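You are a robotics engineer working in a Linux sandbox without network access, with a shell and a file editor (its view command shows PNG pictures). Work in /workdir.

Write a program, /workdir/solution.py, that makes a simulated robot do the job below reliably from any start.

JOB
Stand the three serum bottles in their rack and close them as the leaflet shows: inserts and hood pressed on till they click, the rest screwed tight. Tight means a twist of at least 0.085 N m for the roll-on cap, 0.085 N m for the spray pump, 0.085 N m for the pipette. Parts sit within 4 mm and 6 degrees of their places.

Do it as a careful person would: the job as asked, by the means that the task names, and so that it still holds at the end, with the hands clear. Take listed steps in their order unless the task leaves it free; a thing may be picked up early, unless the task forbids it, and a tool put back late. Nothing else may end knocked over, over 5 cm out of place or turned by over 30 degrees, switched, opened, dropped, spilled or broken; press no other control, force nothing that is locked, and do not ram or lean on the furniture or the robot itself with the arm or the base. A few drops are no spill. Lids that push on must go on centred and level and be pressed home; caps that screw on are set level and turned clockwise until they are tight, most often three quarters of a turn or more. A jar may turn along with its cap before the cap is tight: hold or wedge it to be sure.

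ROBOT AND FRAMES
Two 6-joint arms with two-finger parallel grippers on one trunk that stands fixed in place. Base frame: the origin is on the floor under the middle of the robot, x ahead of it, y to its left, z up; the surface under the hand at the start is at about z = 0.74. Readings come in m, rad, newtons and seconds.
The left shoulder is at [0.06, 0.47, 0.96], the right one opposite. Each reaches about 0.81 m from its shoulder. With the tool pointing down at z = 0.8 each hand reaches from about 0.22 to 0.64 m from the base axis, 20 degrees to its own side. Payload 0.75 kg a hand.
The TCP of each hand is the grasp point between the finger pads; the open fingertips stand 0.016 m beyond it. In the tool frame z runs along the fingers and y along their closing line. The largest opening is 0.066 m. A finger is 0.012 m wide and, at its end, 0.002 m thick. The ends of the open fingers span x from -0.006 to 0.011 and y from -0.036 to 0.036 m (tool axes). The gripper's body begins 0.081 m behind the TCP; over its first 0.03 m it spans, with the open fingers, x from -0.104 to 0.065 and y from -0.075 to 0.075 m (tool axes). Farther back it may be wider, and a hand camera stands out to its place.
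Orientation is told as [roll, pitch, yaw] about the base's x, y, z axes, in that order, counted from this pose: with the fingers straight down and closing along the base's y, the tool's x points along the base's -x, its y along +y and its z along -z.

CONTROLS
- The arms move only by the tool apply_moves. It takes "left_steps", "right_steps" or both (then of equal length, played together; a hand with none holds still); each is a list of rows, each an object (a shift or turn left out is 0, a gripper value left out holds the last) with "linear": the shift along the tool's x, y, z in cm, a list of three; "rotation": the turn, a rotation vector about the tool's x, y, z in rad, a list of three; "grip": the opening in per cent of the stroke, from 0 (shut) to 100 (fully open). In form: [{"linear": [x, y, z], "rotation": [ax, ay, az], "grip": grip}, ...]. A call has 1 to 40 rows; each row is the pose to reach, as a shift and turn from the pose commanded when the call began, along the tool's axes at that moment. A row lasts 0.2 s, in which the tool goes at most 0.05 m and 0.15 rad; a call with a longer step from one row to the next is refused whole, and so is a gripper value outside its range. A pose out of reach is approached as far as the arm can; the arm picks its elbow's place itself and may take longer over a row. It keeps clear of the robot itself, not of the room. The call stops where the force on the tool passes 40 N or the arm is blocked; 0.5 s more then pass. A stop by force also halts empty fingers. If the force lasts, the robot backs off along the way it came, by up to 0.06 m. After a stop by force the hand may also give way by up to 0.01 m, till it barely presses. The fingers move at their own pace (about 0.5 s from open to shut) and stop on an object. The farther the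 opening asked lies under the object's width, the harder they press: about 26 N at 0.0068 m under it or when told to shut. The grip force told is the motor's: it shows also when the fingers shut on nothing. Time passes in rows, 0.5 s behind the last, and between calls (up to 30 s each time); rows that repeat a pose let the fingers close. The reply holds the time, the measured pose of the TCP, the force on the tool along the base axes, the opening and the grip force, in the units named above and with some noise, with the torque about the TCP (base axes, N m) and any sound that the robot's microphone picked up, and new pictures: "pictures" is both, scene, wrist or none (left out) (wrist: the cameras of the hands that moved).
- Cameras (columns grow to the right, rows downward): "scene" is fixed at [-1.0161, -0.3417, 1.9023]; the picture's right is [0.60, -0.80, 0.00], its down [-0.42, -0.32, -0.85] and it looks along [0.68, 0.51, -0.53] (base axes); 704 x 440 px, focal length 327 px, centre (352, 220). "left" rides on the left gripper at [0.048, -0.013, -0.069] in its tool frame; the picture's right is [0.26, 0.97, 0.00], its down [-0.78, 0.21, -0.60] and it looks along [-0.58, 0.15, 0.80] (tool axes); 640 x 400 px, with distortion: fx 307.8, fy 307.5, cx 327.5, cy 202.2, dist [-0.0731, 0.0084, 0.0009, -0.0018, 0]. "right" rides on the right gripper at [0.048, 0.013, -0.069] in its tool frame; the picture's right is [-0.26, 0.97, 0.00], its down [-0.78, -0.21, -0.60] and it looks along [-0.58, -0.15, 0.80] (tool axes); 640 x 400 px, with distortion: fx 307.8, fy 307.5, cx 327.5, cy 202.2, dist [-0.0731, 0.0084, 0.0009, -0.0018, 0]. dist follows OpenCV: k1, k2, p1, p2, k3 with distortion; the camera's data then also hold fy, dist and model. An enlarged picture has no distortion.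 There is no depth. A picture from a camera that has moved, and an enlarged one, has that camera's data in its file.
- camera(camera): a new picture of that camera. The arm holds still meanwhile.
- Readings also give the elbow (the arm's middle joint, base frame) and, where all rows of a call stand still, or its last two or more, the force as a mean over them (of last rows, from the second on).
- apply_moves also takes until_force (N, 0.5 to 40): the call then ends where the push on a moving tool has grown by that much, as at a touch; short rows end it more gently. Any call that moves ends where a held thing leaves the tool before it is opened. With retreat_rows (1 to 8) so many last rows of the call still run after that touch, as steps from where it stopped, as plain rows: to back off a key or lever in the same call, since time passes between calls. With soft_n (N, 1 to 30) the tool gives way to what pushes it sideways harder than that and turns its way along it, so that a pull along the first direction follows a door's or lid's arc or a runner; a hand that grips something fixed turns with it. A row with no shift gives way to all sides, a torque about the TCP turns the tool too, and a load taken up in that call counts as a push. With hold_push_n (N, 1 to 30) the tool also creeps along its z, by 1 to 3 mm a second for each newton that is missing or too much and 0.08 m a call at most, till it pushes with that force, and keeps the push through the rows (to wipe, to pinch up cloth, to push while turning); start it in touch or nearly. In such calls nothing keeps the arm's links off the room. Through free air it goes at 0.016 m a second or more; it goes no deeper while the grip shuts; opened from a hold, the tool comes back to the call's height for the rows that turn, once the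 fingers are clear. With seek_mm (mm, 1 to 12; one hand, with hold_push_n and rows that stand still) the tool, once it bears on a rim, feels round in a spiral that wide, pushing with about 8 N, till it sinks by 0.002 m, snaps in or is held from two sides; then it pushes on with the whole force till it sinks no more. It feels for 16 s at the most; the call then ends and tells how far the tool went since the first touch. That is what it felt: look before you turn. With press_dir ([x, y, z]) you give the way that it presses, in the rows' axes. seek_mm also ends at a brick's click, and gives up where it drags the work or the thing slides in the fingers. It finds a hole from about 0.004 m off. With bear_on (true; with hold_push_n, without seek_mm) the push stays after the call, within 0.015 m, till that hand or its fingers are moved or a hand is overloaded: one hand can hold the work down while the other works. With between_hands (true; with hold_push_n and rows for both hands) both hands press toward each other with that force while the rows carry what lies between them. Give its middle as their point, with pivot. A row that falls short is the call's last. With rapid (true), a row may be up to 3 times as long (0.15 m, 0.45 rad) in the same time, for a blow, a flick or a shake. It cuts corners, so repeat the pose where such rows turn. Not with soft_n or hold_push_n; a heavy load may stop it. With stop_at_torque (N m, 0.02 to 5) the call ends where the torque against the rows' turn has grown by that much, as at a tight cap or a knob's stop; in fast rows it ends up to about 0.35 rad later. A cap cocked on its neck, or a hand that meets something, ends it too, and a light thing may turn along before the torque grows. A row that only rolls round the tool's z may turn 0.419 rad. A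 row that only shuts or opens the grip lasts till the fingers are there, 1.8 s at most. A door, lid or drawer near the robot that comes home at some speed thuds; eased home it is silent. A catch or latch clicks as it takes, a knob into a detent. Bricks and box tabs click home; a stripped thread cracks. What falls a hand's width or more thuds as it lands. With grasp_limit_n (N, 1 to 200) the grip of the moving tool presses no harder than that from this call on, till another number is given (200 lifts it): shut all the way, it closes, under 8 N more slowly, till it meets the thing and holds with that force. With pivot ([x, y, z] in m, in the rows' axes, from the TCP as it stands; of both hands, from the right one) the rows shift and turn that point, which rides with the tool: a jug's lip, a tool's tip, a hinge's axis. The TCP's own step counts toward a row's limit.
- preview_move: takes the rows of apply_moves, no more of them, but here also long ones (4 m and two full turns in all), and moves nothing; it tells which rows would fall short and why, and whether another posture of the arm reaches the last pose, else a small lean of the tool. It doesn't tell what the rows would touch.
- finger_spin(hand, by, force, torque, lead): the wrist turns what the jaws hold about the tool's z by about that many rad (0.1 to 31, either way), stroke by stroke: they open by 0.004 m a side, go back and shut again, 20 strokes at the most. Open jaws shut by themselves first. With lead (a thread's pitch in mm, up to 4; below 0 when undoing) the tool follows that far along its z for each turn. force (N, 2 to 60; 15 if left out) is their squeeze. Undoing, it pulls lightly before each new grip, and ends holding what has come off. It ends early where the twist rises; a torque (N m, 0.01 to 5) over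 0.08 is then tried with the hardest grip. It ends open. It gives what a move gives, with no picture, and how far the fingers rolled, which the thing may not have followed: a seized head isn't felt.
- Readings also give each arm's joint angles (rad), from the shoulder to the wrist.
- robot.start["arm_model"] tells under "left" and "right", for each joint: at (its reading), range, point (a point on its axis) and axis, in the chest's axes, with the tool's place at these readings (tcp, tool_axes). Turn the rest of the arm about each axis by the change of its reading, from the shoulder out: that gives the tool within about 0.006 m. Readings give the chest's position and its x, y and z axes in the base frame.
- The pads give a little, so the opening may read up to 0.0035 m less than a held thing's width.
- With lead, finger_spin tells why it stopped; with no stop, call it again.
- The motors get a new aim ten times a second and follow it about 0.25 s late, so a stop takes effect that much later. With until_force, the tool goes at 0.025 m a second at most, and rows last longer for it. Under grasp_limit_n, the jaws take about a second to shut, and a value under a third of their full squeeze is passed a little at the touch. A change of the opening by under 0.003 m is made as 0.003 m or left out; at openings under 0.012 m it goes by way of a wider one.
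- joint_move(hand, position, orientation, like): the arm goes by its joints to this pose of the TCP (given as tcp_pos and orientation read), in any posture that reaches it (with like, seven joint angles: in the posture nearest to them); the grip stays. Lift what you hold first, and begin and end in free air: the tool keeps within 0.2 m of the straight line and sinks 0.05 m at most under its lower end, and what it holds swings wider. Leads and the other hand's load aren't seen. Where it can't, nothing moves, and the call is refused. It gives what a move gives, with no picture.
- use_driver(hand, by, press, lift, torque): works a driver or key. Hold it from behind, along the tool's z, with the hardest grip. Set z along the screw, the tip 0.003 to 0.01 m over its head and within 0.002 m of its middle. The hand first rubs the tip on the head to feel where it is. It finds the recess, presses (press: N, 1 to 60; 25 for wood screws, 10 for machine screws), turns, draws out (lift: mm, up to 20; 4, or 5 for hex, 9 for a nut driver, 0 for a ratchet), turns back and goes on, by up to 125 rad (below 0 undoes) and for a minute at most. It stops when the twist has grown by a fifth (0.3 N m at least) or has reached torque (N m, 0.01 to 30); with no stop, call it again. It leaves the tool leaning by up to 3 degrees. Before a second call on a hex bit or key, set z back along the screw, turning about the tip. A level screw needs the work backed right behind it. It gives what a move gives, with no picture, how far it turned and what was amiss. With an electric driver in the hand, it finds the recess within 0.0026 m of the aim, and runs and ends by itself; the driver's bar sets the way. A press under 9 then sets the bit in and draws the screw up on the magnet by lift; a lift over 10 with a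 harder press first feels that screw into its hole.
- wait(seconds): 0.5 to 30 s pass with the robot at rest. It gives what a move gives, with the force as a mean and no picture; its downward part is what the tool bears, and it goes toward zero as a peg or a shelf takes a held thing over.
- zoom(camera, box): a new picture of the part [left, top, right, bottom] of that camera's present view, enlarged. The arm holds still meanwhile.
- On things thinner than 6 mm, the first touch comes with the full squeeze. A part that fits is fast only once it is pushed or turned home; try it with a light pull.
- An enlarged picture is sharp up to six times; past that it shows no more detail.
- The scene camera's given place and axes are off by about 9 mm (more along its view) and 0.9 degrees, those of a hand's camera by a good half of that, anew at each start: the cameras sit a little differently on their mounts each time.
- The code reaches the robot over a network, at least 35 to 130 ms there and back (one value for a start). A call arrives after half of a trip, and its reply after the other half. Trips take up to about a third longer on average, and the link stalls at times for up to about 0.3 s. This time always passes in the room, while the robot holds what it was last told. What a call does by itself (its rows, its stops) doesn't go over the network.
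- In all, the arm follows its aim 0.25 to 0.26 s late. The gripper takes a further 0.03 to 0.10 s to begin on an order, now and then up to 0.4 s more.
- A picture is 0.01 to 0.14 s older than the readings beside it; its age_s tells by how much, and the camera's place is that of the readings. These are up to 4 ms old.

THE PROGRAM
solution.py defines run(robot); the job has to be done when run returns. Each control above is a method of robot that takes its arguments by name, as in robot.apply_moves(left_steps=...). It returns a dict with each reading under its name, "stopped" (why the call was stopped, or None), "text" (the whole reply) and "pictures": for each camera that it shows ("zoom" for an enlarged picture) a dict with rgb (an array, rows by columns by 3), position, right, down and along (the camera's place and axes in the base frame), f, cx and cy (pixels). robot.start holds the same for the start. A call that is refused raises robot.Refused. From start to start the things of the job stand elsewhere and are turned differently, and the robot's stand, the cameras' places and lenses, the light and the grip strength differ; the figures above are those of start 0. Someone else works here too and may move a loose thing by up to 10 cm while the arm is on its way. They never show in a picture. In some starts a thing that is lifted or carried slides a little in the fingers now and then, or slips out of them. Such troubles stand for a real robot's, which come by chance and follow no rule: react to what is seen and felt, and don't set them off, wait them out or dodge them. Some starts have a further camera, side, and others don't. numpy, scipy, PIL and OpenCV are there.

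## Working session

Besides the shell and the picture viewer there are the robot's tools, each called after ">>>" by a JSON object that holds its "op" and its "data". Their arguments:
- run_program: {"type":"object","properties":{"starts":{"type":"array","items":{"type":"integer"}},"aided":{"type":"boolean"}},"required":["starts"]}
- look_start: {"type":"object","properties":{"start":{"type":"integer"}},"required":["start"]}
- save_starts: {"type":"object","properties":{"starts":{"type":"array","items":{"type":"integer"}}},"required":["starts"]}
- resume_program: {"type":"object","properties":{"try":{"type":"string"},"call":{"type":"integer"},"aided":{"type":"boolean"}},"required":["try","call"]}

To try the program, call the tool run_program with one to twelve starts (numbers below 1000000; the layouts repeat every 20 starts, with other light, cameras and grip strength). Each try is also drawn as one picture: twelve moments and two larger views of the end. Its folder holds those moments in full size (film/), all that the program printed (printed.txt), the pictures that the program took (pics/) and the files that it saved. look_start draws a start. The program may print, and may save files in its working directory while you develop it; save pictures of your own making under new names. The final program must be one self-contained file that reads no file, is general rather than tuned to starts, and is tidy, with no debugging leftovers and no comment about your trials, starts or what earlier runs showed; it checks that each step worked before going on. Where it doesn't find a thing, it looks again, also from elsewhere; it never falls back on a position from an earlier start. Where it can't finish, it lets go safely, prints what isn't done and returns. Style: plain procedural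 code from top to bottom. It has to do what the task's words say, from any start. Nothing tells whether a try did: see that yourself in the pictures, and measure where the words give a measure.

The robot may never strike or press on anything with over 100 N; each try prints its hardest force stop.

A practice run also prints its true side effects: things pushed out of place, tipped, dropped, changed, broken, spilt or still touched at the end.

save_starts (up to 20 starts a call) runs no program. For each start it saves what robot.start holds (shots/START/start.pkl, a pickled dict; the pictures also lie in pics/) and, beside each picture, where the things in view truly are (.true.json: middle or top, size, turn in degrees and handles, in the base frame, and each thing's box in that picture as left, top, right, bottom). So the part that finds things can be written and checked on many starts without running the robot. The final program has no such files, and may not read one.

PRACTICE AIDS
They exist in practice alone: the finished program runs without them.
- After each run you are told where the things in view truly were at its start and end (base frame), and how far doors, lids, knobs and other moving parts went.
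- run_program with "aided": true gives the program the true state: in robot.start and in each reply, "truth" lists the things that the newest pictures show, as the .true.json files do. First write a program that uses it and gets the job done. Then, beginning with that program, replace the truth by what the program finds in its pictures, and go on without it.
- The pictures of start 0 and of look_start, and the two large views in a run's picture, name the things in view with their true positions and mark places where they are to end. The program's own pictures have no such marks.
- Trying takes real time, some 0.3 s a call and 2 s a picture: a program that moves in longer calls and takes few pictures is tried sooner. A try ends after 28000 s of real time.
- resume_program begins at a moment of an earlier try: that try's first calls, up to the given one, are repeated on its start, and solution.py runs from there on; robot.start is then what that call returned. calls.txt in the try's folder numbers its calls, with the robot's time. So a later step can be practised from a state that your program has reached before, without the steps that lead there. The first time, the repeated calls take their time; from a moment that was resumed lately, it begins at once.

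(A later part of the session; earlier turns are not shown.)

```bash
cd /workdir; cat src/d_calibrate.py src/e_find.py
```

```text
# ------------------------------------------------------------- calibration

def finger_marks(picture, reach):
    """Where the fingers' edges are seen: model points, their pixels and the edges' normals."""
    points, runs = finger_edges(picture['width'])
    to_camera = inverse(ARM[picture['hand']]['mount'])
    pixels, normals = edge_normals(picture, carry(to_camera, points), runs @ to_camera[:3, :3].T)
    dark = np.percentile(value_at(picture['image'], np.argwhere(finger_mask(picture) == 2)[::20, ::-1]), 70)
    capped = dict(picture, image=np.minimum(picture['image'], np.uint16(dark + 500))) if reach > 4 else picture
    misses, strengths = nearest_edges(*edges_along(capped, pixels, normals, reach))
    good = (strengths > 0.1) & (pixels > 8).all(axis=1) & (pixels < np.array(picture['image'].shape[1::-1]) - 9).all(axis=1)
    return points[good], (pixels + normals * misses[:, None])[good], normals[good]


def fit_arms(sights, reach):
    """Fits the joints' offsets, the cameras' mounts and the rack's place to all that was seen.

    A sight is a picture and the rack's pose in its camera's frame. Gives each sight's miss.
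    """
    marks = {hand: [(picture, *finger_marks(picture, reach)) for picture, _ in sights if picture['hand'] == hand][-8:]
             for hand in HANDS}
    centre = frame(place=(0, 0, RACK_HEIGHT))

    def unpack(x):
        for k, hand in enumerate(HANDS):
            ARM[hand]['offset'] = x[12 * k:12 * k + 6]
            ARM[hand]['mount'] = nudged(drawn_mount(hand), x[12 * k + 6:12 * k + 12])
        THINGS['rack'] = frame(rot_z(x[27]), x[24:27])
        WORLD['table'] = x[26]

    def rack_misses():
        return np.array([gap(camera_of(picture) @ seen @ centre, THINGS['rack'] @ centre) for picture, seen in sights])

    def residuals(x):
        unpack(x)
        priors = x[:24] / np.tile([0.035, 0.008, 0.008, 0.06, 0.03, 0.05] + [0.004] * 3 + [0.006] * 3, 2)
        parts = [(rack_misses() / ([0.0005] * 3 + [0.004] * 3)).ravel(), priors, [(x[26] - 0.74) / 0.004]]
        for hand in HANDS:
            to_camera = inverse(ARM[hand]['mount'])
            for picture, points, pixels, normals in marks[hand]:
                misses = np.sum((project(picture, carry(to_camera, points)) - pixels) * normals, axis=1)
                parts.append(misses / (0.5 * reach + 1))
        return np.concatenate(parts)

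    x = np.concatenate([np.r_[ARM[hand]['offset'], gap(ARM[hand]['mount'], drawn_mount(hand))] for hand in HANDS]
                       + [THINGS['rack'][:3, 3], [heading(THINGS['rack'][:3, 0])]])
    unpack(least_squares(residuals, x, x_scale=0.01, loss='soft_l1', max_nfev=12).x)
    return np.linalg.norm(rack_misses()[:, :3], axis=1)


def first_look():
    """Pictures from high above; they give the table's colour, a rough map and the rack."""
    pictures = []
    for hand in HANDS:
        take_turn(hand)
        own = []
        for x, y in ((0.5, 0.05), (0.36, -0.05), (0.38, 0.2), (0.52, 0.2), (0.5, 0.38), (0.36, 0.42)):
            own += pictures_of(hand, np.array([x, -SIDE[hand] * y, WORLD['table']]), (0.41, 0.45), 1, lean=0.45)
        learn_table_colour(hand, own)
        pictures += own
    for picture in pictures:
        carve(picture)
    WORLD['heights'] = np.maximum(cv2.dilate(carved_heights(), disc(0.03)), 0.12)
    return pictures


def calibrate(pictures):
    """Measures the rack from many postures of each arm, and gives all pictures taken."""
    spotted = [spot_rack(picture) for picture in pictures]
    THINGS['rack'], share = max(spotted, key=lambda found: found[1])
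    if share < 0.6:
        del THINGS['rack']
        raise Trouble('the rack was not found')
    sights = []
    for hand in HANDS[::-1]:
        take_turn(hand)
        target = THINGS['rack'][:3, 3] + UP * RACK_HEIGHT
        options = viewpoints(hand, target, (0.24, 0.42), 0.015, 0.85, 2500)
        for q in most_varied(hand, options, 14, lambda q: q * [3, 2, 2, 1.5, 1.5, 0.8]):
            travel(hand, q)
            pictures.append(look(hand))
            pose, share = spot_rack(pictures[-1], THINGS['rack'])
            if share > 0.7:
                sights.append((pictures[-1], inverse(camera_of(pictures[-1])) @ pose))
        if sum(picture['hand'] == hand for picture, _ in sights) < 5:
            raise Trouble('the %s camera did not see the rack well' % hand)
    for reach in (30, 20, 10, 4, 2):
        misses = fit_arms(sights, reach)
    if np.percentile(misses, 75) > 2.5 * MM:
        raise Trouble('the views of the rack do not agree')
    for hand in HANDS:
        ARM[hand]['finger_margin'] = 0.015
    WORLD['rack'] = THINGS['rack']
    return pictures


# ---------------------------------------------------------- finding things

HUE_OF = {'lemon': YELLOW, 'rose': PINK, 'turmeric': BROWN, 'roller': PALE, 'wiper': BLUE, 'cap': YELLOW,
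          'pump': PALE, 'hood': PINK, 'pipette': BLACK}
VOTE_CORNER, VOTE_STEP, VOTE_SIZE = np.array([0.2, -0.7]), 0.002, (280, 520)
VOTE_LEVELS = np.array([5, 11, 18, 30, 46, 64]) * MM
LYING, INVERTED = rot_y(np.pi / 2), rot_y(np.pi)


def resting(name, turn, x, y):
    """A thing's pose when it rests on the table, turned so, with its middle over this place."""
    lowest = (SHAPES[name]['mesh'] @ turn[2]).min()
    return frame(turn, np.r_[(x, y) - (turn @ SHAPES[name]['middle'])[:2], WORLD['table'] - lowest])


def middle_of(name, pose=None):
    return carry(THINGS[name] if pose is None else pose, SHAPES[name]['middle'])


def is_lying(pose):
    return abs(pose[2, 2]) < 0.7


def colour_votes(pictures):
    """For each level and colour, the share of the pictures that show that colour at each cell."""
    counts = np.zeros((len(VOTE_LEVELS), UNSEEN + 1, *VOTE_SIZE[::-1]), np.uint8)
    for picture in pictures:
        labels = colours(picture)
        for count, level in zip(counts, VOTE_LEVELS):
            view = from_above(picture, labels, np.r_[VOTE_CORNER, WORLD['table'] + level], VOTE_STEP, VOTE_SIZE, UNSEEN)
            count += view == np.arange(UNSEEN + 1, dtype=np.uint8)[:, None, None]
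    return counts[:, :UNSEEN] / np.maximum(len(pictures) - counts[:, UNSEEN:], 2).astype(np.float32)


def likely_poses(name, votes, upset):
    """Resting poses at which the thing's colour fills its shape and ends at its outline."""
    shape = SHAPES[name]
    turns = [rot_z(a) for a in np.radians(np.arange(0, 90, 10) if name in BOTTLES else [0]) if name not in ('pump', 'pipette')]
    if name not in (*BOTTLES, 'wiper', 'hood') or upset:
        turns += [rot_z(a) @ LYING for a in np.radians(np.arange(0, 360, 12))]
    span = np.arange(-30, 31) * VOTE_STEP
    grid = np.dstack([*np.meshgrid(span, span), np.zeros((61, 61))])
    own = votes[:, HUE_OF[name]]
    filled = own + np.minimum(votes[:, PALE], 2 * own) if name in BOTTLES else own
    covered = np.clip(1 - 3 * votes[:, TABLE], 0, 1)
    found = []
    for turn in turns:
        back = inverse(resting(name, turn, 0, 0))
        points = carry(back, grid + UP * (WORLD['table'] + VOTE_LEVELS)[:, None, None, None])
        depth = np.where(points[..., 2] < shape['glass'], -1, depth_in(shape, points))
        inside, around = depth > 0, (depth < -3 * MM) & (depth > -9 * MM)
        score = sum(cv2.filter2D(full, -1, (a / inside.sum() - 0.5 * b / around.sum()).astype(np.float32))
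                    - cv2.filter2D(solid, -1, (0.7 * b / around.sum()).astype(np.float32))
                    for full, solid, a, b in zip(filled, covered, inside, around) if b.any())
        for _ in range(3):
            row, column = np.unravel_index(score.argmax(), score.shape)
            found.append((score[row, column], resting(name, turn, *(VOTE_CORNER + np.array([column, row]) * VOTE_STEP))))
            score[max(row - 12, 0):row + 13, max(column - 12, 0):column + 13] = -1
    distinct = []
    for score, pose in sorted(found, key=lambda option: -option[0]):
        if score > 0.15 and all(np.linalg.norm(middle_of(name, pose) - middle_of(name, other)) > 0.015
                                or angle(pose[:3, 2], other[:3, 2]) > 0.9 for _, other in distinct):
            distinct.append((score, pose))
    return [(score, pose) for score, pose in distinct[:8] if score > distinct[0][0] - 0.25]


def colour_match(name, pose, picture, sunk=0):
    """The share of the thing, above the height sunk, that shows in its colour; None if the picture doesn't show its place."""
    points = SOLIDS[name][SOLIDS[name][:, 2] > max(SHAPES[name]['glass'], sunk)][::3]
    points = carry(inverse(camera_of(picture)) @ pose, 0.8 * points + 0.2 * points.mean(axis=0))
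    pixels = project(picture, points)
    shows = in_view(picture, points, pixels)
    if shows.mean() < 0.75:
        return None
    labels = value_at(colours(picture), pixels[shows])
    own = np.mean(labels == HUE_OF[name])
    return own + min(own, np.mean(labels == PALE)) * (name in BOTTLES)


def others(*names):
    return [(SHAPES[name], pose) for name, pose in THINGS.items() if name not in names]


def resting_spread(name, pose):
    """How far the pose of a resting thing may be off, along and about its own axes."""
    if is_lying(pose):
        return np.array([0.0015, 0.004, 0.004, 0.25, 0.01, 0])
    return np.array([0.004, 0.004, 0.0015, 0, 0, 0.15 * (name in BOTTLES)])


def fit_resting(name, pose, pictures):
    """Refines the pose of a thing that rests on the table; gives it and the share of edges met."""
    shape = SHAPES[name]
    return fit_pose([(picture, camera_of(picture)) for picture in pictures], lambda eye: shape_edges(shape, eye),
                    pose, resting_spread(name, pose), shape['middle'], bold=(7, 4), screens=others(name))


def reversed_pose(name, pose):
    """The pose with the thing's ends changed over."""
    return resting(name, rot_z(np.pi) @ pose[:3, :3] if is_lying(pose) else pose[:3, :3] @ INVERTED, *middle_of(name, pose)[:2])


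def poses_around(name, pose):
    """Further poses to start a fit from."""
    if is_lying(pose):
        return [shifted(way, way[:3, 2] * along) for way in (pose, reversed_pose(name, pose))
                for along in np.array([-0.3, -0.15, 0, 0.15]) * SHAPES[name]['height']]
    if name in BOTTLES:
        return [way @ frame(rot_z(turn)) for way in (pose, reversed_pose(name, pose))
                for turn in np.radians([-36, -18, 0, 18, 36])]
    return [reversed_pose(name, pose)]


def is_part_of_another(name, pose, pictures):
    """Whether a thing in this pose would lie within another, which the pictures show to be there still."""
    return any(np.mean(depth_in(SHAPES[other], carry(inverse(place) @ pose, SOLIDS[name])) > -2 * MM) > 0.4
               and (other in WORLD['placed'] + ['rack'] or fit_resting(other, place, pictures)[1] > 0.6)
               for other, place in THINGS.items() if other != name)


def find(name, pictures, votes, upset=False):
    """The thing's pose as these pictures show it, or None."""
    candidates = []
    for score, pose in likely_poses(name, votes, upset):
        merits = [(colour_match(name, pose, picture) or 0) / np.linalg.norm(camera_of(picture)[:3, 3] - pose[:3, 3])
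                  for picture in pictures]
        chosen = [pictures[k] for k in np.argsort(merits)[::-1][:5] if merits[k] > 0]
        if len(chosen) > 1 and not is_part_of_another(name, pose, chosen):
            candidates.append((score, pose, chosen))
    best = (0, None)
    for thorough in (False, True):
        for score, rough, chosen in candidates[:5 if thorough else None]:
            for start in poses_around(name, rough) if thorough else [rough]:
                pose, share = fit_resting(name, start, chosen)
                if share > 0.52 and score / 2 + share > best[0] and not is_part_of_another(name, pose, chosen):
                    best = (score / 2 + share, pose)
        if best[0] > 0.9:
            break
    return best[1] if best[0] > 0.74 else None


def update_map(pictures):
    """Carves the map with these pictures, and takes the job's own things out of it."""
    for picture in pictures:
        carve(picture)
    WORLD['empty'] |= cv2.dilate((heights_of(THINGS) > 0).astype(np.uint8), disc(0.009))
    WORLD['heights'] = carved_heights()


def inspect(hand, name, count=3):
    """Measures a resting thing from near by; tells whether it was still there."""
    place, shape = middle_of(name), SHAPES[name]
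    wide, near = [], []
    for q in most_varied(hand, viewpoints(hand, place, (0.15, 0.22), 0.015, 0.85), count,
                         lambda q: unit(true_camera(hand, q)[:3, 3] - place)):
        travel(hand, q)
        wide.append(look(hand))
        near.append(enlarge(wide[-1], place, shape['height'] * 0.6 + 0.012))
    pose = THINGS[name]
    for _ in range(2):
        pose, share = max((fit_resting(name, start, near) for start in [pose] + poses_around(name, pose)),
                          key=lambda found: found[1])
    match = max((colour_match(name, pose, picture) or 0 for picture in wide), default=0)
    note('inspect', name, share, match, pose)
    if share > 0.5 and match > 0.25:
        THINGS[name] = pose
    return share > 0.5 and match > 0.25


SURVEY = [np.array([x, y]) for y in (-0.58, -0.44, -0.3, -0.16, -0.02, 0.1, 0.24) for x in (0.35, 0.53, 0.66)]


def nearer_hand(place):
    return 'left' if place[1] > 0.03 else 'right'


def survey(spots):
    """Pictures of these spots on the table, each from two sides."""
    pictures = []
    for spot in spots:
        take_turn(nearer_hand(spot))
        pictures += pictures_of(nearer_hand(spot), np.r_[spot, WORLD['table'] + 0.01], (0.25, 0.3), 2, 0.03, 0.55)
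    return pictures


def forget(name):
    WORLD['last_seen'][name] = middle_of(name)[:2]
    del THINGS[name]


def locate(name):
    """Measures where a loose thing is now; if it has gone, looks for it in widening circles. Tells whether it had."""
    pictures, left = [], SURVEY
    for radius in (0, 0.14, 0.26, 2):
        if name not in THINGS and radius:
            last = WORLD['last_seen'].get(name, np.array([0.45, -0.15]))
            pictures += survey([spot for spot in left if np.linalg.norm(spot - last) < radius])
            left = [spot for spot in left if np.linalg.norm(spot - last) >= radius]
            pose = find(name, pictures, colour_votes(pictures), upset=True)
            if pose is not None:
                THINGS[name] = pose
                update_map(pictures)
        if name in THINGS:
            take_turn(nearer_hand(middle_of(name)))
            if inspect(nearer_hand(middle_of(name)), name):
                return radius > 0
            forget(name)
    raise Trouble('the %s was not found' % name)


def neighbours(name):
    """The loose things that lie near this one."""
    return [other for other in HUE_OF if other in THINGS and other not in WORLD['placed'] + [name]
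            and np.linalg.norm(middle_of(other) - middle_of(name)) < 0.1]


def take_stock():
    """Calibrates the arms, maps the table and finds the things of the job."""
    for hand in HANDS:
        anchor(hand)
    pictures = calibrate(first_look())
    WORLD['empty'][:] = 0
    update_map(pictures)
    closer = survey([spot for spot in SURVEY if -0.5 < spot[1] < 0.2 and spot[0] < 0.6])
    votes = colour_votes(pictures + closer)
    for name in HUE_OF:
        pose = find(name, pictures + closer, votes)
        if pose is not None:
            THINGS[name] = pose
    update_map(closer)
```

```bash
cd /workdir; cat src/f_handle.py src/h_close.py
```

```text
# ------------------------------------------------------------ fine movement

def slide(hand, goal, step=0.008, **options):
    """Moves the tool in a straight line to a true pose."""
    path = line_path(hand, ARM[hand]['q'], goal, step)
    if path is None:
        raise Trouble('the %s arm cannot reach there in a straight line' % hand)
    stopped = follow(hand, path, **options)['stopped']
    if stopped:
        raise Trouble('the %s arm was stopped: %s' % (hand, stopped))


def settle(hand, goal, point=(0, 0, 0), within=0.6 * MM, tries=10):
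    """Edges the tool to a true pose, until this point of it is as near as asked."""
    for attempt in range(tries):
        tool = true_tool(hand)
        miss = np.linalg.norm((carry(goal, point) - carry(tool, point)) * [1, 1, 0.4])
        if max(miss, 0.04 * np.linalg.norm(gap(goal, tool)[3:])) < within * (1 + attempt / tries):
            return
        slide(hand, goal)


def lower(hand, goal, most):
    """Lets the tool straight down to a true pose, or till it bears with this force; gives the height left."""
    push = 0
    while True:
        left = true_tool(hand)[2, 3] - goal[2, 3]
        if left < 0.7 * MM or push > most:
            return left
        slide(hand, shifted(goal, UP * max(left - 0.004, -MM)), push=push)
        push = push + 1.5 if true_tool(hand)[2, 3] - goal[2, 3] > left - 0.7 * MM else max(push - 1.5, 0)


def relax(hand):
    """Stops pushing."""
    follow(hand, [ARM[hand]['q']], push=0)


# ------------------------------------------------------------ taking hold

# How each thing is held (mm): the height of the grasp on its axis, how far the fingertips reach past
# that point, and the thing's width there.
HOLDS = {'lemon': (49, 14, 32), 'rose': (49, 14, 32), 'turmeric': (49, 14, 32), 'roller': (13.5, 6, 17.3),
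         'wiper': (11, 3.2, 17.7), 'cap': (21, 11, 25), 'pump': (56, 8, 25.1), 'hood': (17, 11, 23.2),
         'pipette': (57.5, 8, 24.9), 'neck': (65, 5, 18.6)}
FINGERTIP = (0.003, 0, 0.016)
FINGER_ROOM = 0.006
PAD_DEPTH = 0.007
APPROACH = 0.045


def grasp(name, tilt, roll=None):
    """The tool's pose in a thing's frame, tilted from its axis with the camera's side toward its top.

    With roll the grasp is shallow enough to take the thing lying, with the hand rolled so far about it.
    """
    height, past, width = np.array(HOLDS[name]) * MM
    past = min(past, PAD_DEPTH / max(abs(np.sin(tilt)), 0.1))
    if roll is not None:
        spare = width / 2 - 1.6 * MM - (width / 2 + FINGER_ROOM + FINGER[-1, 3]) * np.sin(roll)
        past = min(past, (spare / np.cos(roll) - 5.4 * MM * abs(np.cos(tilt))) / abs(np.sin(tilt)))
    turn = rot_y(tilt) @ TOOL_DOWN
    return frame(turn, UP * height - turn @ [3 * MM, 0, 0.016 - past]) if past > 2.2 * MM else None


def grasps(name, pose, steepest=180):
    """The grasps that suit a thing which rests in this pose, each with a mark against a shallow or steep one."""
    if is_lying(pose):
        tilts = (45, 50, 55, 60, 65, 72, 80, 90, 100, 107, 114, 121, 128, 135)
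        rolls = (0,) if name in BOTTLES else (0, 0.15, 0.3)
    else:
        tilts, rolls = (0, 9, 17, 24, 31, 38, 45, 52, 58, 65) if pose[2, 2] > 0 else (122, 135), (None,)
    found = [(2 * (roll or 0) + 0.25 * (abs(tilt) == steepest), grasp(name, np.radians(tilt), roll)) for roll in rolls
             for tilt in sorted({s * t for t in tilts for s in (1, -1) if t <= steepest})]
    return [(mark, hold) for mark, hold in found if hold is not None]


def opening_for(name):
    return HOLDS[name][2] * MM + 2 * FINGER_ROOM


def backed_off(pose, distance):
    return shifted(pose, -pose[:3, 2] * distance)


def strain(hand, q):
    """How awkward a posture is."""
    tool = true_tool(hand, q)
    return (angle(tool[:3, 2], -UP) + 0.3 * abs(q[3]) + 0.15 * abs(q[5])
            + 2 * max(0.9 - q[2], 0) + 2 * max(0.55 - q[4], 0))


def best_stance(hand, name, pose, hold, maps, lift):
    """The best way to hold a thing at this pose, so that the hand can leave backward and upward.

    Gives its strain and the thing's pose, spun about its axis to suit; or infinity and None.
    """
    spins = np.arange(0, 2 * np.pi, np.pi / 2 if name in BOTTLES else np.pi / 12)
    level = 0
    if is_lying(pose):
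        pose = pose @ frame(rot_z(heading(-pose[2])))
        level = max(resting(name, pose[:3, :3], 0, 0)[2, 3] - pose[2, 3], 0)
        spins = np.add.outer((0, np.pi), (0,) if name in BOTTLES else (0, 0.15, -0.15, 0.3, -0.3)).ravel()
    fingers, found = finger_points(opening_for(name)), []
    sight = np.linspace(ARM[hand]['mount'][:3, 3], [(0.022, y, -0.012) for y in (-0.008, 0.008)], 10).reshape(-1, 3)
    for spin in spins:
        spun = pose @ frame(rot_z(spin))
        q = reach(hand, spun @ hold, 0.06) if (spun @ hold)[2, 2] < -0.35 else None
        if q is not None:
            found.append((strain(hand, q) + abs((spun @ hold)[2, 1]), spun))
    best = (np.inf, None)
    for cost, spun in sorted(found, key=lambda option: option[0]):
        tool = shifted(spun @ hold, UP * level)
        ways = [tool, backed_off(tool, 0.02), backed_off(tool, APPROACH), shifted(tool, UP * lift)]
        if cost < best[0] and all(reach(hand, way, 0.03) is not None for way in ways[2:]):
            rooms = [headroom(ways, heights, fingers).min() for heights in maps]
            cost += 0.4 * (rooms[1] < 0) + 2 * (headroom([tool], maps[0], sight, sight)[0] < -0.006)
            if rooms[0] > 0 and cost < best[0]:
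                best = (cost, spun)
    return best


def maps_without(*names):
    """The obstacles but for these things, with the least margin and with a generous one."""
    return obstacles(names, 0.003), obstacles(names, 0.009)


def held_things():
    return [(SHAPES[arm['held']], true_tool(hand) @ arm['grip']) for hand, arm in ARM.items() if arm['held']]


def squared(name, grip):
    """The grip as flat pads leave it: the thing midway between them, and parallel to them."""
    centre, axis = UP * HOLDS[name][0] * MM, unit(grip[:3, 2] * [1, 0, 1])
    turn = np.c_[np.cross([0, 1, 0], axis), [0, 1, 0], axis]
    return frame(turn, carry(grip, centre) * [1, 0, 1] - turn @ centre)


def measure_held(hand, picture):
    """Measures how the held thing sits in the fingers, where it may have slid or tipped."""
    arm, back = ARM[hand], inverse(true_tool(hand))
    name = arm['held']
    shape, centre = SHAPES[name], UP * HOLDS[name][0] * MM
    near = enlarge(picture, middle_of(name, true_tool(hand) @ arm['grip']), (shape['height'] - shape['glass']) / 2 + 0.01)
    screens = [(other, back @ place) for other, place in others()]
    down = -back[:3, 2] * [1, 0, 1]
    slides = [down * along * MM for along in (7, 14, 21, -7)] + [np.cross(down, [0, aside * MM, 0]) for aside in (7, -7)]
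    trials = [(near, (), 0, 0, 0.92)] + [(near, (4, 2), 0, tip, 0.92) for tip in (0, 0.2, -0.2)] + [
        (picture, (7, 4, 2), slid, tip, 0.77) for tip in (0, 0.25, -0.25, 0.5, -0.5) for slid in [0] + slides]
    best = (None, 0.42)
    for view, bold, slid, tip, enough in trials:
        if best[1] > enough:
            break
        grip = shifted(squared(name, arm['grip']), slid) @ frame(rot_y(tip), centre - rot_y(tip) @ centre)
        for seen, rounds in ((view, bold), (near, ())):
            grip, share = fit_pose([(seen, arm['mount'])], lambda eye: shape_edges(shape, eye), grip,
                                   [0.004, 0.0004, 0.004, 0.008, 0.12, 0.008], centre,
                                   bold=rounds, close=(1.4, 0.8, 0.5, 0.35), slack=0, screens=screens)
        change = gap(grip @ frame(place=centre), arm['grip'] @ frame(place=centre))
        merit = share - 4 * np.linalg.norm(change[:3]) - 0.35 * np.linalg.norm(change[3:])
        if merit > best[1] + 0.02:
            best = (grip, merit)
    note('held', name, arm['width'] * 1000, best[1], best[0] is not None and gap(best[0] @ frame(place=centre), arm['grip'] @ frame(place=centre))[[0, 1, 2, 4]] * 1000)
    if best[0] is None:
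        raise Trouble('the %s cannot be made out in the fingers' % name)
    arm['grip'] = best[0]


def lift_for(name, pose):
    """How far a thing in this pose has to rise to be free."""
    if not over_home(name, middle_of(name, pose)):
        return 0.03
    return max(home(name)[2, 3] + ENTRIES[name][0] * MM + HOVER - pose[2, 3], 0.01)


def pick(hand, name, hold):
    """Takes a resting thing with this grasp, and lifts it."""
    arm, shape = ARM[hand], SHAPES[name]
    take_turn(hand)
    _, pose = best_stance(hand, name, THINGS[name], hold, maps_without(name), 0.03)
    if pose is None:
        raise Trouble('the %s cannot be reached' % name)
    set_fingers(hand, opening_for(name))
    travel(hand, reach(hand, backed_off(pose @ hold, APPROACH)))
    for distance in (0.024, 0.004):
        picture = look(hand)
        pose, share = fit_pose([(picture, camera_of(picture))], lambda eye: shape_edges(shape, eye), pose,
                               resting_spread(name, pose) / 2, shape['middle'], bold=(3,), screens=others(name))
        note('approach', name, share, pose)
        if share < 0.45:
            raise Trouble('the %s is no longer where it was' % name)
        slide(hand, backed_off(pose @ hold, distance))
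    settle(hand, pose @ hold, within=0.9 * MM)
    set_fingers(hand, 0, grasp_limit_n=200)
    if abs(arm['width'] + MM - HOLDS[name][2] * MM) > 3 * MM:
        set_fingers(hand, opening_for(name))
        raise Trouble('the fingers missed the %s' % name)
    forget(name)
    arm.update(held=name, held_width=arm['width'], grip=squared(name, inverse(true_tool(hand)) @ pose),
               hold=hold, upright=name in BOTTLES or pose[2, 2] > 0.7 and name not in ('pump', 'pipette'))
    slide(hand, shifted(pose @ hold, UP * lift_for(name, pose)))
    measure_held(hand, look(hand))


def let_go(hand):
    """Opens the fingers and draws them back."""
    arm = ARM[hand]
    name, arm['held'] = arm['held'], None
    tool = true_tool(hand)
    relax(hand)
    set_fingers(hand, opening_for(name))
    slide(hand, backed_off(tool, APPROACH))


# ------------------------------------------------------ pressing and screwing

LEANS = np.radians([0, -10, 10, -16, 16, -22, 22, -28, 28, -34, 34, -40, 40])
PRESS_OPENING = {'roller': 0.0, 'wiper': 0.012, 'hood': 0.006}
BALL_RADIUS = 0.005
PITCH = 0.003
TIGHT = 0.2   # N m; the 0.085 asked for, with room for the friction in the wrist


def come_to(hand, name, hold, clear):
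    """Brings the empty hand down to just above this pose in the frame of a part on its bottle."""
    travel(hand, reach(hand, shifted(THINGS[name] @ hold, UP * (clear + 0.02))))
    for height in (clear + 0.008, 0.004):
        if not refit_stack(look(hand), stack(name)):
            locate_rack(hand)
            raise Trouble('the %s was not where it had been' % name)
        slide(hand, shifted(THINGS[name] @ hold, UP * height))


def press(name):
    """Presses a part home with the fingertips, harder and harder until it clicks; gives the hand."""
    maps, top, options = maps_without(*stack(name)), UP * SHAPES[name]['height'], []
    for lean in LEANS:
        turn = rot_y(lean) @ TOOL_DOWN
        if name == 'roller':
            hold = frame(turn, top - UP * BALL_RADIUS - turn @ [3.2 * MM, 0, 0.016 + BALL_RADIUS])
        else:
            hold = frame(turn, top - turn @ [(3.2 - 5.4 * np.sign(lean)) * MM, 0, 0.016])
        options += [(*best_stance(hand, name, THINGS[name], hold, maps, 0.025), hand, hold) for hand in HANDS]
    if not ranked(options):
        raise Trouble('the %s cannot be reached to press it' % name)
    _, pose, hand, hold = ranked(options)[0]
    hold = inverse(THINGS[name]) @ pose @ hold
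    take_turn(hand)
    set_fingers(hand, PRESS_OPENING[name])
    come_to(hand, name, hold, 0.005)
    settle(hand, shifted(THINGS[name] @ hold, UP * 0.004), FINGERTIP)
    lower(hand, shifted(THINGS[name] @ hold, -UP * 0.005), 1)
    touch, correction = true_tool(hand), np.zeros(3)
    outward = unit((touch[:3, 3] - ARM[hand]['shoulder']) * [1, 1, 0])
    for push in range(8, 39, 3):
        drift = carry(true_tool(hand), FINGERTIP) - carry(touch, FINGERTIP)
        correction = np.clip(correction - 0.5 * drift * [1, 1, 0], -0.005, 0.005)
        aim = reach(hand, shifted(touch, correction))
        if 'snap' in LINK['heard'] or aim is None or np.linalg.norm(drift) > 0.007:
            break
        if follow(hand, [aim], push=push, aside=0.4 * push * (touch[:3, 2] @ outward) * outward)['stopped']:
            break
    note('pressed', name, hand, np.degrees(angle(hold[:3, 2], -UP)), push, LINK['heard'].strip(), truth(name))
    relax(hand)
    slide(hand, shifted(THINGS[name] @ hold, UP * 0.025))
    return hand


def plan_strokes(name):
    """The hand that is to screw a part on, its grasp, and the spins at which a stroke begins and ends."""
    heights, fingers = obstacles(stack(name)), finger_points(opening_for(name))
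    spins = -np.arange(0, 3 * np.pi, 0.1)
    for lean in LEANS:
        turn = rot_y(lean) @ TOOL_DOWN
        hold = frame(turn, UP * (HOLDS[name][0] + 1) * MM - turn @ [3 * MM * (lean != 0), 0, 0.016 - PAD_DEPTH])
        tools = [home(name) @ frame(rot_z(spin)) @ hold for spin in spins]
        clear = headroom(tools, heights, fingers) > 0
        options = []
        for hand in HANDS:
            costs = np.full(len(spins), np.inf)
            for k in np.flatnonzero(clear):
                q = reach(hand, tools[k], 0.08)
                if q is not None and reach(hand, shifted(tools[k], UP * 0.06), 0.03) is not None:
                    costs[k] = strain(hand, q)
            options += [(costs[k:k + count].max() - 0.1 * count, hand, hold, spins[k], spins[k + count - 1])
                        for count in ((11, 16) if lean else (11, 16, 22, 34)) for k in range(len(spins) - count)]
        if ranked(options):
            return ranked(options)[0][1:]
    raise Trouble('the %s cannot be reached to screw it on' % name)


def screw(name):
    """Turns a part clockwise about its own axis, stroke by stroke, until it is tight; gives the hand.

    A light grip slips before the twist can do harm. Where the part resists, a firm one tries how tight it is.
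    """
    hand, hold, first, last = plan_strokes(name)
    arm, lean = ARM[hand], angle(hold[:3, 2], -UP)
    note('strokes', name, hand, np.degrees(lean), first - last)
    take_turn(hand)
    set_fingers(hand, opening_for(name))
    come_to(hand, name, frame(rot_z(first)) @ hold, SHAPES[name]['height'] - HOLDS[name][0] * MM - 0.006)
    loose, turned = THINGS[name][2, 3] - home(name)[2, 3], 0.0
    WORLD['screwed'].add(name)

    def tool_at(spin):
        return shifted(home(name), UP * max(loose - PITCH * turned / (2 * np.pi), 0)) @ frame(rot_z(spin)) @ hold

    def swing(begin, end, **options):
        path = [reach(hand, tool_at(spin)) for spin in np.linspace(begin, end, 2 + int(abs(end - begin) / 0.12))[1:]]
        if any(q is None for q in path) or follow(hand, path, **options)['stopped']:
            raise Trouble('the hand could not turn about the %s' % name)
        return STIFFNESS[5] * (arm['command'][5] - arm['q'][5] - arm['sag'][5]) / np.cos(lean)

    def stroke(squeeze, end, step, enough, readings):
        nonlocal turned
        settle(hand, tool_at(first), carry(inverse(hold), UP * HOLDS[name][0] * MM), 0.9 * MM, 5)
        set_fingers(hand, 0, grasp_limit_n=squeeze)
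        if abs(arm['width'] - HOLDS[name][2] * MM) > 3 * MM:
            raise Trouble('the fingers missed the %s' % name)
        spins, twists = np.linspace(first, end, 1 + int(round((first - end) / step))), [0] * readings
        for before, spin in zip(spins, spins[1:]):
            turned += before - spin
            twists.append(swing(before, spin, push=3))
            if np.mean(twists[-readings:]) > enough:
                break
        note('stroke', turned, ' '.join('%.0f' % (t * 100) for t in twists[readings:]), truth(name, hand), truth(BOTTLE_OF[name])[-9:])
        relax(hand)
        set_fingers(hand, opening_for(name))
        swing(spin, first)
        return np.mean(twists[-readings:]) > enough

    while turned < 8 * np.pi:
        resists = stroke(12, last, 0.4, 0.11 + 0.15 * np.tan(lean), 1)
        due = PITCH * turned / (2 * np.pi) > loose + 0.8 * MM
        if (resists or due) and stroke(26, first - 0.6, 0.025, TIGHT + 0.1 * np.tan(lean), 3):
            slide(hand, shifted(tool_at(first), UP * 0.045))
            return hand
    raise Trouble('the %s does not get tight' % name)


# ------------------------------------------------------------------ the job

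def do_step(name):
    """Puts one thing in its place, makes it fast, and checks that it is."""
    if name not in THINGS and name in WORLD['last_seen'] and over_home(name, WORLD['last_seen'][name]):
        THINGS[name] = home(name)   # it may have dropped into its place
        WORLD['placed'].append(name)
    if name in WORLD['placed']:
        hand = nearer_hand(middle_of(name))
        take_turn(hand)
    else:
        hand = fetch(name)
        set_on(hand)
    check_seat(hand, name)
    if name in PRESS_OPENING:
        if 'snap' not in LINK['heard']:
            press(name)
        if 'snap' not in LINK['heard']:
            raise Trouble('the %s has not clicked' % name)
    elif name not in BOTTLES and check_seat(screw(name), name) > 3 * MM:
        raise Trouble('the %s is tight but not down' % name)
    THINGS[name] = home(name)
    LINK['heard'] = ''


def free_hands():
    """Puts down what is held, and draws the hands back from whatever they were doing."""
    for hand, arm in ARM.items():
        if arm['command'] is None:
            anchor(hand)
        if np.abs(arm['q'] - parked(hand)).max() > 0.1:
            relax(hand)
            tool = true_tool(hand)
            if arm['held']:
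                way_out = shifted(tool, UP * lift_for(arm['held'], tool @ arm['grip']))
            else:
                set_fingers(hand, min(arm['width'] + 0.012, STROKE))
                way_out = backed_off(tool, APPROACH)
            if tool[2, 3] < WORLD['table'] + 0.2 and reach(hand, way_out) is not None:
                slide(hand, way_out)
            if arm['held']:
                lay_down(hand)


def persist(tries, action, *arguments):
    """Tries an action until it works, freeing the hands after each mishap; tells whether it did."""
    for attempt in range(tries):
        try:
            if attempt:
                free_hands()
            action(*arguments)
            return True
        except Exception as trouble:
            print('%s.' % str(trouble).capitalize())
            note('TROUBLE', trouble, '' if isinstance(trouble, Trouble) else 'BUG ' + traceback.format_exc()[-1200:])
    return False


def withdraw():
    free_hands()
    for hand in HANDS:
        take_turn(hand)


def run(robot):
    connect(robot)
    to_do = list(ORDER)
    if persist(3, take_stock):
        persist(3, make_way)
        while to_do and persist(8, do_step, to_do[0]):
            to_do.pop(0)
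    persist(3, withdraw)
    print('Not done: ' + ', '.join(to_do) if to_do else 'All three bottles stand closed in the rack.')
```

```bash
cd /workdir; cat src/g_steps.py
```

```text
# ------------------------------------------------------- where things belong

ORDER = ('rose', 'lemon', 'turmeric', 'roller', 'wiper', 'cap', 'pump', 'hood', 'pipette')
BOTTLE_OF = {'roller': 'lemon', 'cap': 'lemon', 'pump': 'rose', 'hood': 'rose', 'wiper': 'turmeric',
             'pipette': 'turmeric', **{name: name for name in BOTTLES}}
# Each part's height on its bottle when it is home, and how much higher it lies while it is loose (mm).
HOMES = {'roller': (64, 1.5), 'wiper': (63, 1.5), 'cap': (58, 6), 'pump': (12, 6), 'hood': (75.9, 1.5),
         'pipette': (12, 6), **{name: (0, 0) for name in BOTTLES}}
# How far above its home each thing is where it may catch on a rim, and last where it is safely in (mm).
ENTRIES = {'roller': (8, 5.5), 'wiper': (9, 6.5), 'cap': (29, 22, 9.5), 'pump': (60, 14.5, 9.5),
           'hood': (21.6, 6.8, 4.3), 'pipette': (64, 17.3, 9.5), **{name: (19, 14) for name in BOTTLES}}
HOVER = 0.014
SEARCH = [rot_z(a) @ [-r * MM, 0, 0] for r, count in ((0.3, 2), (1.1, 6), (0.3, 2), (2.1, 6))
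          for a in np.radians([0, 60, -60, 180, 120, -120][:count])]


def home(name):
    """The pose in which a thing is to end."""
    if name in BOTTLES:
        return THINGS['rack'] @ frame(place=(POCKET_X[name], 0, POCKET_FLOOR))
    return frame(THINGS['rack'][:3, :3], carry(THINGS[BOTTLE_OF[name]], UP * HOMES[name][0] * MM))


def stack(name):
    """The things that stand in the same pocket as this one is to, from the bottle up."""
    return [other for other in WORLD['placed'] if BOTTLE_OF[other] == BOTTLE_OF[name]]


def is_due(name):
    """Whether the pocket or the bottle is there that is to take a thing."""
    return BOTTLE_OF.get(name) in WORLD['placed'] + [name]


def over_home(name, place):
    """Whether this place lies over the pocket or the bottle that is ready to take a thing."""
    return is_due(name) and np.linalg.norm(place[:2] - home(name)[:2, 3]) < 0.02


def move_things(names, pose):
    """Gives the first of these things a new pose, and lets the others go along."""
    change = pose @ np.linalg.inv(THINGS[names[0]])
    for name in names:
        THINGS[name] = change @ THINGS[name]


def move_rack(pose):
    """Gives the rack a new pose, with each bottle in the middle of its pocket."""
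    THINGS['rack'] = pose
    for name in BOTTLES:
        if name in WORLD['placed']:
            move_things(stack(name), home(name))


def stack_edges(names, eye):
    """The edges of things that sit on one another, in the frame of the first."""
    shapes = [(SHAPES[name], inverse(THINGS[name]) @ THINGS[names[0]]) for name in names]
    edges = []
    for shape, back in shapes:
        points, runs = shape_edges(shape, carry(back, eye))
        points, runs = carry(inverse(back), points), runs @ back[:3, :3]
        for other, into in shapes:
            if into is not back:
                shows = ~hidden_by(other, carry(into, eye), carry(into, points))
                points, runs = points[shows], runs[shows]
        edges.append((points, runs))
    return np.vstack([points for points, _ in edges]), np.vstack([runs for _, runs in edges])


def levelled(pose, height):
    return frame(rot_z(heading(pose[:3, 0])), np.r_[pose[:2, 3], height])


def refit_rack(picture):
    """Measures the rack as this picture shows it, also if it has been pushed a little; tells whether it did show."""
    move_rack(WORLD['rack'])
    (pose, share), (pushed, better) = (
        fit_pose([(picture, camera_of(picture))], rack_edges, WORLD['rack'], [spread, spread, 0.0008, 0, 0, 5 * spread],
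                 UP * RACK_HEIGHT, bold=bold, screens=others('rack') + held_things())
        for spread, bold in ((0.0015, ()), (0.01, (14, 7, 3))))
    pockets = np.outer(list(POCKET_X.values()), [1, 0, 0])
    moved = np.linalg.norm(carry(pushed, pockets) - carry(WORLD['rack'], pockets), axis=1).max() > 3 * MM
    note('rack', share, gap(pose, WORLD['rack'])[[0, 1, 2, 5]] * 1000, better, moved)
    if better > max(share + (0.2 if moved else 0.08), 0.55):
        pose, share = pushed, better
        if moved:
            WORLD['rack'] = levelled(pose, WORLD['table'])
    if share > 0.5:
        move_rack(pose)
    return share > 0.5


def refit_stack(picture, names):
    """Measures the rack, and then a bottle in it with these parts; tells whether either showed."""
    seen = refit_rack(picture)
    if names:
        top = max(carry(THINGS[name], UP * SHAPES[name]['height'])[2] for name in names) - THINGS[names[0]][2, 3]
        centre = UP * (top - 0.012)
        near = enlarge(picture, carry(THINGS[names[0]], centre), 0.028)
        pose, share = fit_pose([(near, camera_of(near))], lambda eye: stack_edges(names, eye), THINGS[names[0]],
                               [0.0015, 0.0015, 0.0007, 0, 0, 0.02], centre, bold=(3,), close=(1.4, 1, 0.7, 0.5),
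                               slack=0, screens=others(*names) + held_things())
        note('stack', share, (pose[:3, 3] - home(names[0])[:3, 3]) * 1000)
        if share > 0.55 and np.linalg.norm(pose[:3, 3] - home(names[0])[:3, 3]) < 0.004:
            move_things(stack(names[0]), pose)
            seen = True
    return seen


def locate_rack(hand):
    """Looks for the rack from farther off, in case it has been moved."""
    for picture in pictures_of(hand, WORLD['rack'][:3, 3], (0.22, 0.3), 3):
        if refit_rack(picture):
            return
    known = WORLD['rack']
    for picture in pictures_of(hand, known[:3, 3], (0.33, 0.45), 5):
        pose, share = spot_rack(picture)
        if share > 0.45:
            WORLD['rack'] = levelled(pose, WORLD['table'])
            if refit_rack(picture):
                return
    WORLD['rack'] = known
    move_rack(known)
    raise Trouble('the rack was not found')


# ----------------------------------------------------------------- planning

def ranked(options):
    return sorted((option for option in options if option[0] < np.inf), key=lambda option: option[0])


def stance_at_home(hand, name, hold, maps):
    return best_stance(hand, name, home(name), hold, maps, ENTRIES[name][0] * MM + HOVER)


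def finishes_for(name, pose):
    """The hands and grasps that suit a thing resting like this and can put it home, with their strain."""
    maps = maps_without(name, *stack(name))
    return ranked((mark + stance_at_home(hand, name, hold, maps)[0], hand, hold)
                  for hand in HANDS for mark, hold in grasps(name, pose, 65 if is_lying(pose) else 45))


def carriers_for(name, steepest=180):
    """The hands and grasps that can lift a thing where it is, with their strain."""
    maps = maps_without(name)
    return ranked((mark + best_stance(hand, name, THINGS[name], hold, maps, 0.03)[0], hand, hold)
                  for hand in HANDS for mark, hold in grasps(name, THINGS[name], steepest))


def best_plan(name, pose, finishes, maps):
    """The least strain with which a thing can go from this pose to its home, the hand and the grasp."""
    best = (np.inf, None, None)
    for cost, hand, hold in finishes:
        if cost < best[0]:
            cost += best_stance(hand, name, pose, hold, maps, 0.03)[0]
            best = min(best, (cost, hand, hold), key=lambda plan: plan[0])
    return best


def room_on_table(heights):
    """How far each cell of a height map lies from the nearest thing, or from the table's edge."""
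    return cv2.distanceTransform(((heights == 0) & (WORLD['top'] > 0)).astype(np.uint8), cv2.DIST_L2, 3) * MAP_STEP


def best_relay(name, carriers, upright):
    """The best free place and turn in which to put a thing down, so that it can be taken anew from there.

    carriers lists the (strain, hand, grasp) with which it can be brought. Gives the whole strain, the
    hand, the grasp and the pose.
    """
    chance, maps = WORLD['chance'], maps_without(name)
    room = room_on_table(maps[0][0])
    places = MAP_CELLS[(room > 0.025) & (np.abs(MAP_CELLS[..., 1] + 0.1) < 0.45)]
    turn = np.eye(3) if upright else LYING
    finishes = finishes_for(name, frame(turn))[:6] if is_due(name) else []
    best = (np.inf, None, None, None)
    for place in chance.permutation(places)[:400]:
        pose = resting(name, rot_z(chance.uniform(0, 2 * np.pi)) @ turn, *place)
        spare = room[cells_of(carry(pose, SOLIDS[name][::7]))].min()
        if spare < 0.015:
            continue
        from_rack = -depth_in(SHAPES['rack'], carry(inverse(THINGS['rack']), np.r_[place, WORLD['table'] + 0.01]))
        cost = min(best_plan(name, pose, finishes, maps)[0], 8) + 20 * max(0.045 - spare, 0) + 20 * max(0.07 - from_rack, 0)
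        for effort, hand, hold in carriers:
            if cost + effort / 2 < best[0]:
                whole = cost + (effort + best_stance(hand, name, pose, hold, maps, 0.03)[0]) / 2
                best = min(best, (whole, hand, hold, pose), key=lambda option: option[0])
    return best


def shove_costs(name, shifts):
    """How badly a thing would lie after each of these growing shifts: in a tight spot, or far from the arms."""
    heights, points = obstacles((name,), 0)[0], carry(THINGS[name], SOLIDS[name][::5])
    cells = cells_of(points + shifts[..., None, :])
    rubs = np.mean(room_on_table(cv2.erode(heights, disc(0.003)))[cells] == 0, axis=-1)
    far = np.min([np.linalg.norm((middle_of(name) + shifts - arm['shoulder'])[..., :2], axis=-1) for arm in ARM.values()], axis=0)
    costs = 20 * np.maximum(0.035 - room_on_table(heights)[cells].min(axis=-1), 0) + 8 * np.maximum(far - 0.52, 0)
    return np.where(np.maximum.accumulate(rubs, axis=-1) > rubs[..., :1] + 0.01, np.inf, costs)


def plan_shove(name):
    """A hand, the pose in which its shut fingers stand just behind a thing, and the shift that gets the thing clear."""
    fingers, around, with_it = finger_points(0), obstacles((name,)), obstacles()
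    ways = np.array([rot_z(a)[:, 0] for a in np.radians(np.arange(0, 360, 10))])
    lengths, options = np.arange(0, 0.15, 0.01), []
    for way, costs in zip(ways, shove_costs(name, ways[:, None] * lengths[:, None])):
        costs = np.where(lengths > 0.025, costs + 2 * lengths + WORLD['chance'].uniform(0, 0.15), np.inf)
        for hand, lean, spin in product(HANDS, (0, 0.3, 0.55, 0.75, 0.9), np.radians([0, 45, -45, 90, -90])):
            turn = rot_z(heading(middle_of(name) - ARM[hand]['shoulder'])) @ rot_y(-lean) @ rot_z(spin) @ TOOL_DOWN
            tool = frame(turn, np.r_[middle_of(name)[:2], WORLD['table'] + 0.007] - turn @ FINGERTIP)
            starts = [shifted(tool, -way * back) for back in np.arange(0.012, 0.085, 0.004)]
            start = starts[np.argmax(headroom(starts, with_it, fingers) > 0)]
            down = [shifted(start, UP * height) for height in (0, 0.02, 0.04)]
            if all(reach(hand, pose, 0.03) is not None for pose in down) and headroom(down, with_it, fingers).min() > 0:
                along = [shifted(start, way * (length + 0.006)) for length in lengths]
                free = (headroom(along, around, fingers) > 0) & [reach(hand, pose, 0.03) is not None for pose in along]
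                whole = np.where(np.minimum.accumulate(free), costs, np.inf) + 0.15 * strain(hand, reach(hand, start))
                options.append((whole.min(), hand, start, way * lengths[whole.argmin()]))
    if not ranked(options):
        raise Trouble('the %s can neither be taken nor pushed clear' % name)
    return ranked(options)[0][1:]


# ------------------------------------------------------- fetching and placing

def way_down(hand, wish):
    """A resting pose for the held thing and the tool's pose there: as wished if the grip allows it, else at a free place.

    Where the thing has slid in the fingers, the nearest of the usual grasps stands in for the true one.
    """
    arm = ARM[hand]
    name, held, maps = arm['held'], inverse(arm['grip']), maps_without()
    choices = [(wish, wish[:3, :3], 0.3)] if wish is not None else []
    for place, turn, slack in choices + [(None, np.eye(3), 0.15)] * bool(arm['upright']) + [(None, LYING, np.pi)]:
        usual = sorted((hold for _, hold in grasps(name, frame(turn))), key=lambda hold: angle(hold[:3, 2], held[:3, 2]))
        for hold in [held, backed_off(held, 0.005)] + usual[:4]:
            if angle(hold[:3, 2], held[:3, 2]) < slack:
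                free = best_relay(name, [(0, hand, hold)], turn[2, 2] > 0.7)[3] if place is None else place
                pose = None if free is None else best_stance(hand, name, free, hold, maps, 0.03)[1]
                if pose is not None:
                    return pose, pose @ hold
    raise Trouble('the %s cannot be put down as it is held' % name)


def lay_down(hand, wish=None):
    """Lowers the held thing till it or the fingers touch the table, and lets go of it."""
    arm = ARM[hand]
    name, (pose, tool) = arm['held'], way_down(hand, wish)
    aim = tool @ arm['grip']

    def tool_at(height):
        goal = aim @ inverse(arm['grip'])
        return shifted(goal, UP * (WORLD['table'] + height - carry(goal, hand_points(hand))[:, 2].min()))

    travel(hand, reach(hand, tool_at(0.03)))
    try:
        measure_held(hand, look(hand))
    except Trouble:
        if not arm['held']:
            raise
    slide(hand, tool_at(0.008))
    lower(hand, tool_at(-0.003), 1)
    THINGS[name] = resting(name, pose[:3, :3], *middle_of(name, true_tool(hand) @ arm['grip'])[:2])
    let_go(hand)


def relay(name, upright, limit=np.inf):
    """Puts a thing down where it is easier to take, if the strain stays under the limit; tells whether it did."""
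    whole, hand, hold, place = best_relay(name, carriers_for(name, 65 if upright else 180)[:8], upright)
    note('relay', name, whole, hand, place)
    if whole < limit:
        pick(hand, name, hold)
        lay_down(hand, place)
    return whole < limit


def clear_beside(name):
    """Takes away a loose thing that keeps the fingers from this one; tells whether it did."""
    for other in neighbours(name):
        pose = THINGS.pop(other)
        helps = carriers_for(name)
        THINGS[other] = pose
        if helps and relay(other, pose[2, 2] > 0.7):
            return True
    return False


def shove(name):
    """Slides a thing with the shut fingers to where it is easier to take."""
    hand, start, shift = plan_shove(name)
    note('shove', name, hand, start, shift * 1000, np.degrees(angle(start[:3, 2], -UP)), truth(name))
    take_turn(hand)
    set_fingers(hand, 0)
    travel(hand, reach(hand, shifted(start, UP * 0.04)))
    slide(hand, start)
    THINGS[name] = shifted(THINGS[name], shift)
    slide(hand, shifted(start, shift + unit(shift) * 0.006), step=0.004)
    slide(hand, shifted(start, shift))
    slide(hand, shifted(start, shift + UP * 0.04))
    set_fingers(hand, STROKE)


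def fetch(name):
    """Takes a thing so that it can go to its home, putting it down on the way if need be; gives the hand.

    A fallen bottle is first stood up. One whose sides no hand can face is moved by its round neck.
    What cannot be taken at all is freed of its neighbours or pushed into the open.
    """
    for relays in range(6):
        if 'neck' in THINGS:
            forget('neck')
        if 'neck' in WORLD['last_seen']:
            WORLD['last_seen'][name] = WORLD['last_seen'].pop('neck')
        if locate(name):
            for other in neighbours(name):   # it may have knocked against them
                locate(other)
        pose = THINGS[name]
        if name in BOTTLES and is_lying(pose) and relay(name, True):
            continue
        cost, hand, hold = best_plan(name, pose, finishes_for(name, pose), maps_without(name))
        note('direct', name, cost, hand, hold is not None and np.degrees(np.arctan2(-hold[0, 2], -hold[2, 2])))
        awkward = cost > (2.6 if is_lying(pose) else 1.7) + 1.3 * relays
        if awkward and relay(name, pose[2, 2] > 0.7, cost - 0.4):
            continue
        if hand is not None:
            pick(hand, name, hold)
            return hand
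        if name in BOTTLES and not is_lying(pose):
            THINGS['neck'] = THINGS.pop(name)
            if relay('neck', True):
                continue
            THINGS[name] = THINGS.pop('neck')
        if not clear_beside(name):
            shove(name)
    raise Trouble('the %s cannot be taken in a way that suits' % name)


def make_way():
    """Moves aside the parts that could no longer be taken once the bottles stand in the rack."""
    for count, name in enumerate(ORDER):
        if name in THINGS and count:
            now = dict(THINGS)
            for earlier in ORDER[:count]:
                THINGS[earlier] = home(earlier)
            later = carriers_for(name)
            THINGS.clear()
            THINGS.update(now)
            if not later and carriers_for(name):
                locate(name)
                relay(name, THINGS[name][2, 2] > 0.7)


def set_on(hand):
    """Lets the held thing into its place, feeling about where it catches on a rim, and lets go of it."""
    arm = ARM[hand]
    name = arm['held']
    *entries, inside = np.array(ENTRIES[name]) * MM

    def tool_at(height, offset=0):
        return shifted(home(name) @ spin, UP * height + offset) @ inverse(arm['grip'])

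    def measure():
        picture = look(hand)
        measure_held(hand, picture)
        change = arm['hold'] @ arm['grip']
        centre = UP * HOLDS[name][0] * MM
        if np.linalg.norm(carry(change, centre) - centre) > 8 * MM or angle(change[:3, 2], UP) > 0.33:
            raise Trouble('the %s has slid too far in the fingers' % name)
        return refit_stack(picture, stack(name))

    for confirmed in (False, True):
        _, pose = stance_at_home(hand, name, inverse(arm['grip']), maps_without(*stack(name)))
        if pose is None:
            raise Trouble('the %s cannot be put in its place as it is held' % name)
        spin = inverse(home(name)) @ pose
        travel(hand, reach(hand, tool_at(entries[0] + HOVER)))
        if measure() or confirmed:
            break
        locate_rack(hand)
    LINK['heard'] = ''
    for entry, end in zip(entries, [height + 0.005 for height in entries[1:]] + [0]):
        for offset in SEARCH:
            slide(hand, tool_at(entry + 0.005, offset))
            measure()
            settle(hand, tool_at(entry + 0.002, offset), carry(arm['grip'], UP * (entries[0] - entry)))
            left = end + lower(hand, tool_at(end, offset), 2)
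            note('left', name, entry * 1000, offset[:2] * 1000, left * 1000, truth(name), truth(BOTTLE_OF[name]))
            if inside / 2 < left < inside and not end and name in BOTTLES:
                measure_held(hand, look(hand))
                left = (true_tool(hand) @ arm['grip'])[2, 3] - home(name)[2, 3]
            if left < max(end + 0.002, inside):
                break
        else:
            slide(hand, tool_at(entries[0] + HOVER))
            raise Trouble('the %s does not go into its place' % name)
    THINGS[name] = shifted(home(name), UP * left)
    WORLD['placed'].append(name)
    let_go(hand)


def check_seat(hand, name):
    """Measures from two sides how a thing sits in its place, and gives its height above its home.

    One that is not in, and has not been made fast, counts as loose again.
    """
    shape, loose = SHAPES[name], HOMES[name][1] * MM
    sunk = 0.03 if name in BOTTLES else BOTTLE['height'] - HOMES[name][0] * MM
    target = carry(THINGS[name], UP * (shape['height'] - 0.012))
    heights, best = [], (THINGS[name], 0)
    for q in [None] + most_varied(hand, viewpoints(hand, target, (0.13, 0.2), 0.015, 0.9), 4,
                                  lambda q: unit(true_camera(hand, q)[:3, 3] - target)):
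        if q is not None:
            travel(hand, q)
        picture = look(hand)
        refit_rack(picture)
        near = enlarge(picture, target, 0.034)
        starts = [shifted(home(name), UP * height) for height in {0, loose, ENTRIES[name][-2] * MM, ENTRIES[name][-1] * MM}]
        pose, share = max((fit_pose([(near, camera_of(near))], lambda eye: shape_edges(shape, eye), start,
                                    [0.0015, 0.0015, 0.003, 0.03, 0.03, 0.03 * (name in BOTTLES)], shape['middle'],
                                    bold=(3,), close=(1.8, 1.2, 0.8, 0.5), screens=others(name)) for start in starts),
                          key=lambda found: found[1])
        miss, tilt = middle_of(name, pose) - middle_of(name, home(name)), angle(pose[:3, 2], UP)
        match = colour_match(name, pose, picture, sunk) or 0
        note('seat', name, share, match, miss * 1000, np.degrees(tilt), truth(name))
        if share > 0.65 and match > 0.6:
            best = max(best, (pose, share), key=lambda found: found[1])
            if np.hypot(*miss[:2]) < 3.3 * MM and -3.5 * MM < miss[2] < loose + 3 * MM and tilt < 0.09:
                heights.append(miss[2])
        if len(heights) == 2:
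            THINGS[name] = shifted(home(name), UP * np.clip(np.mean(heights), 0, loose))
            return np.mean(heights)
    if name not in WORLD['screwed'] and 'snap' not in LINK['heard']:
        WORLD['placed'].remove(name)
        THINGS[name] = best[0]
    locate_rack(hand)
    raise Trouble('the %s does not sit in its place' % name)
```

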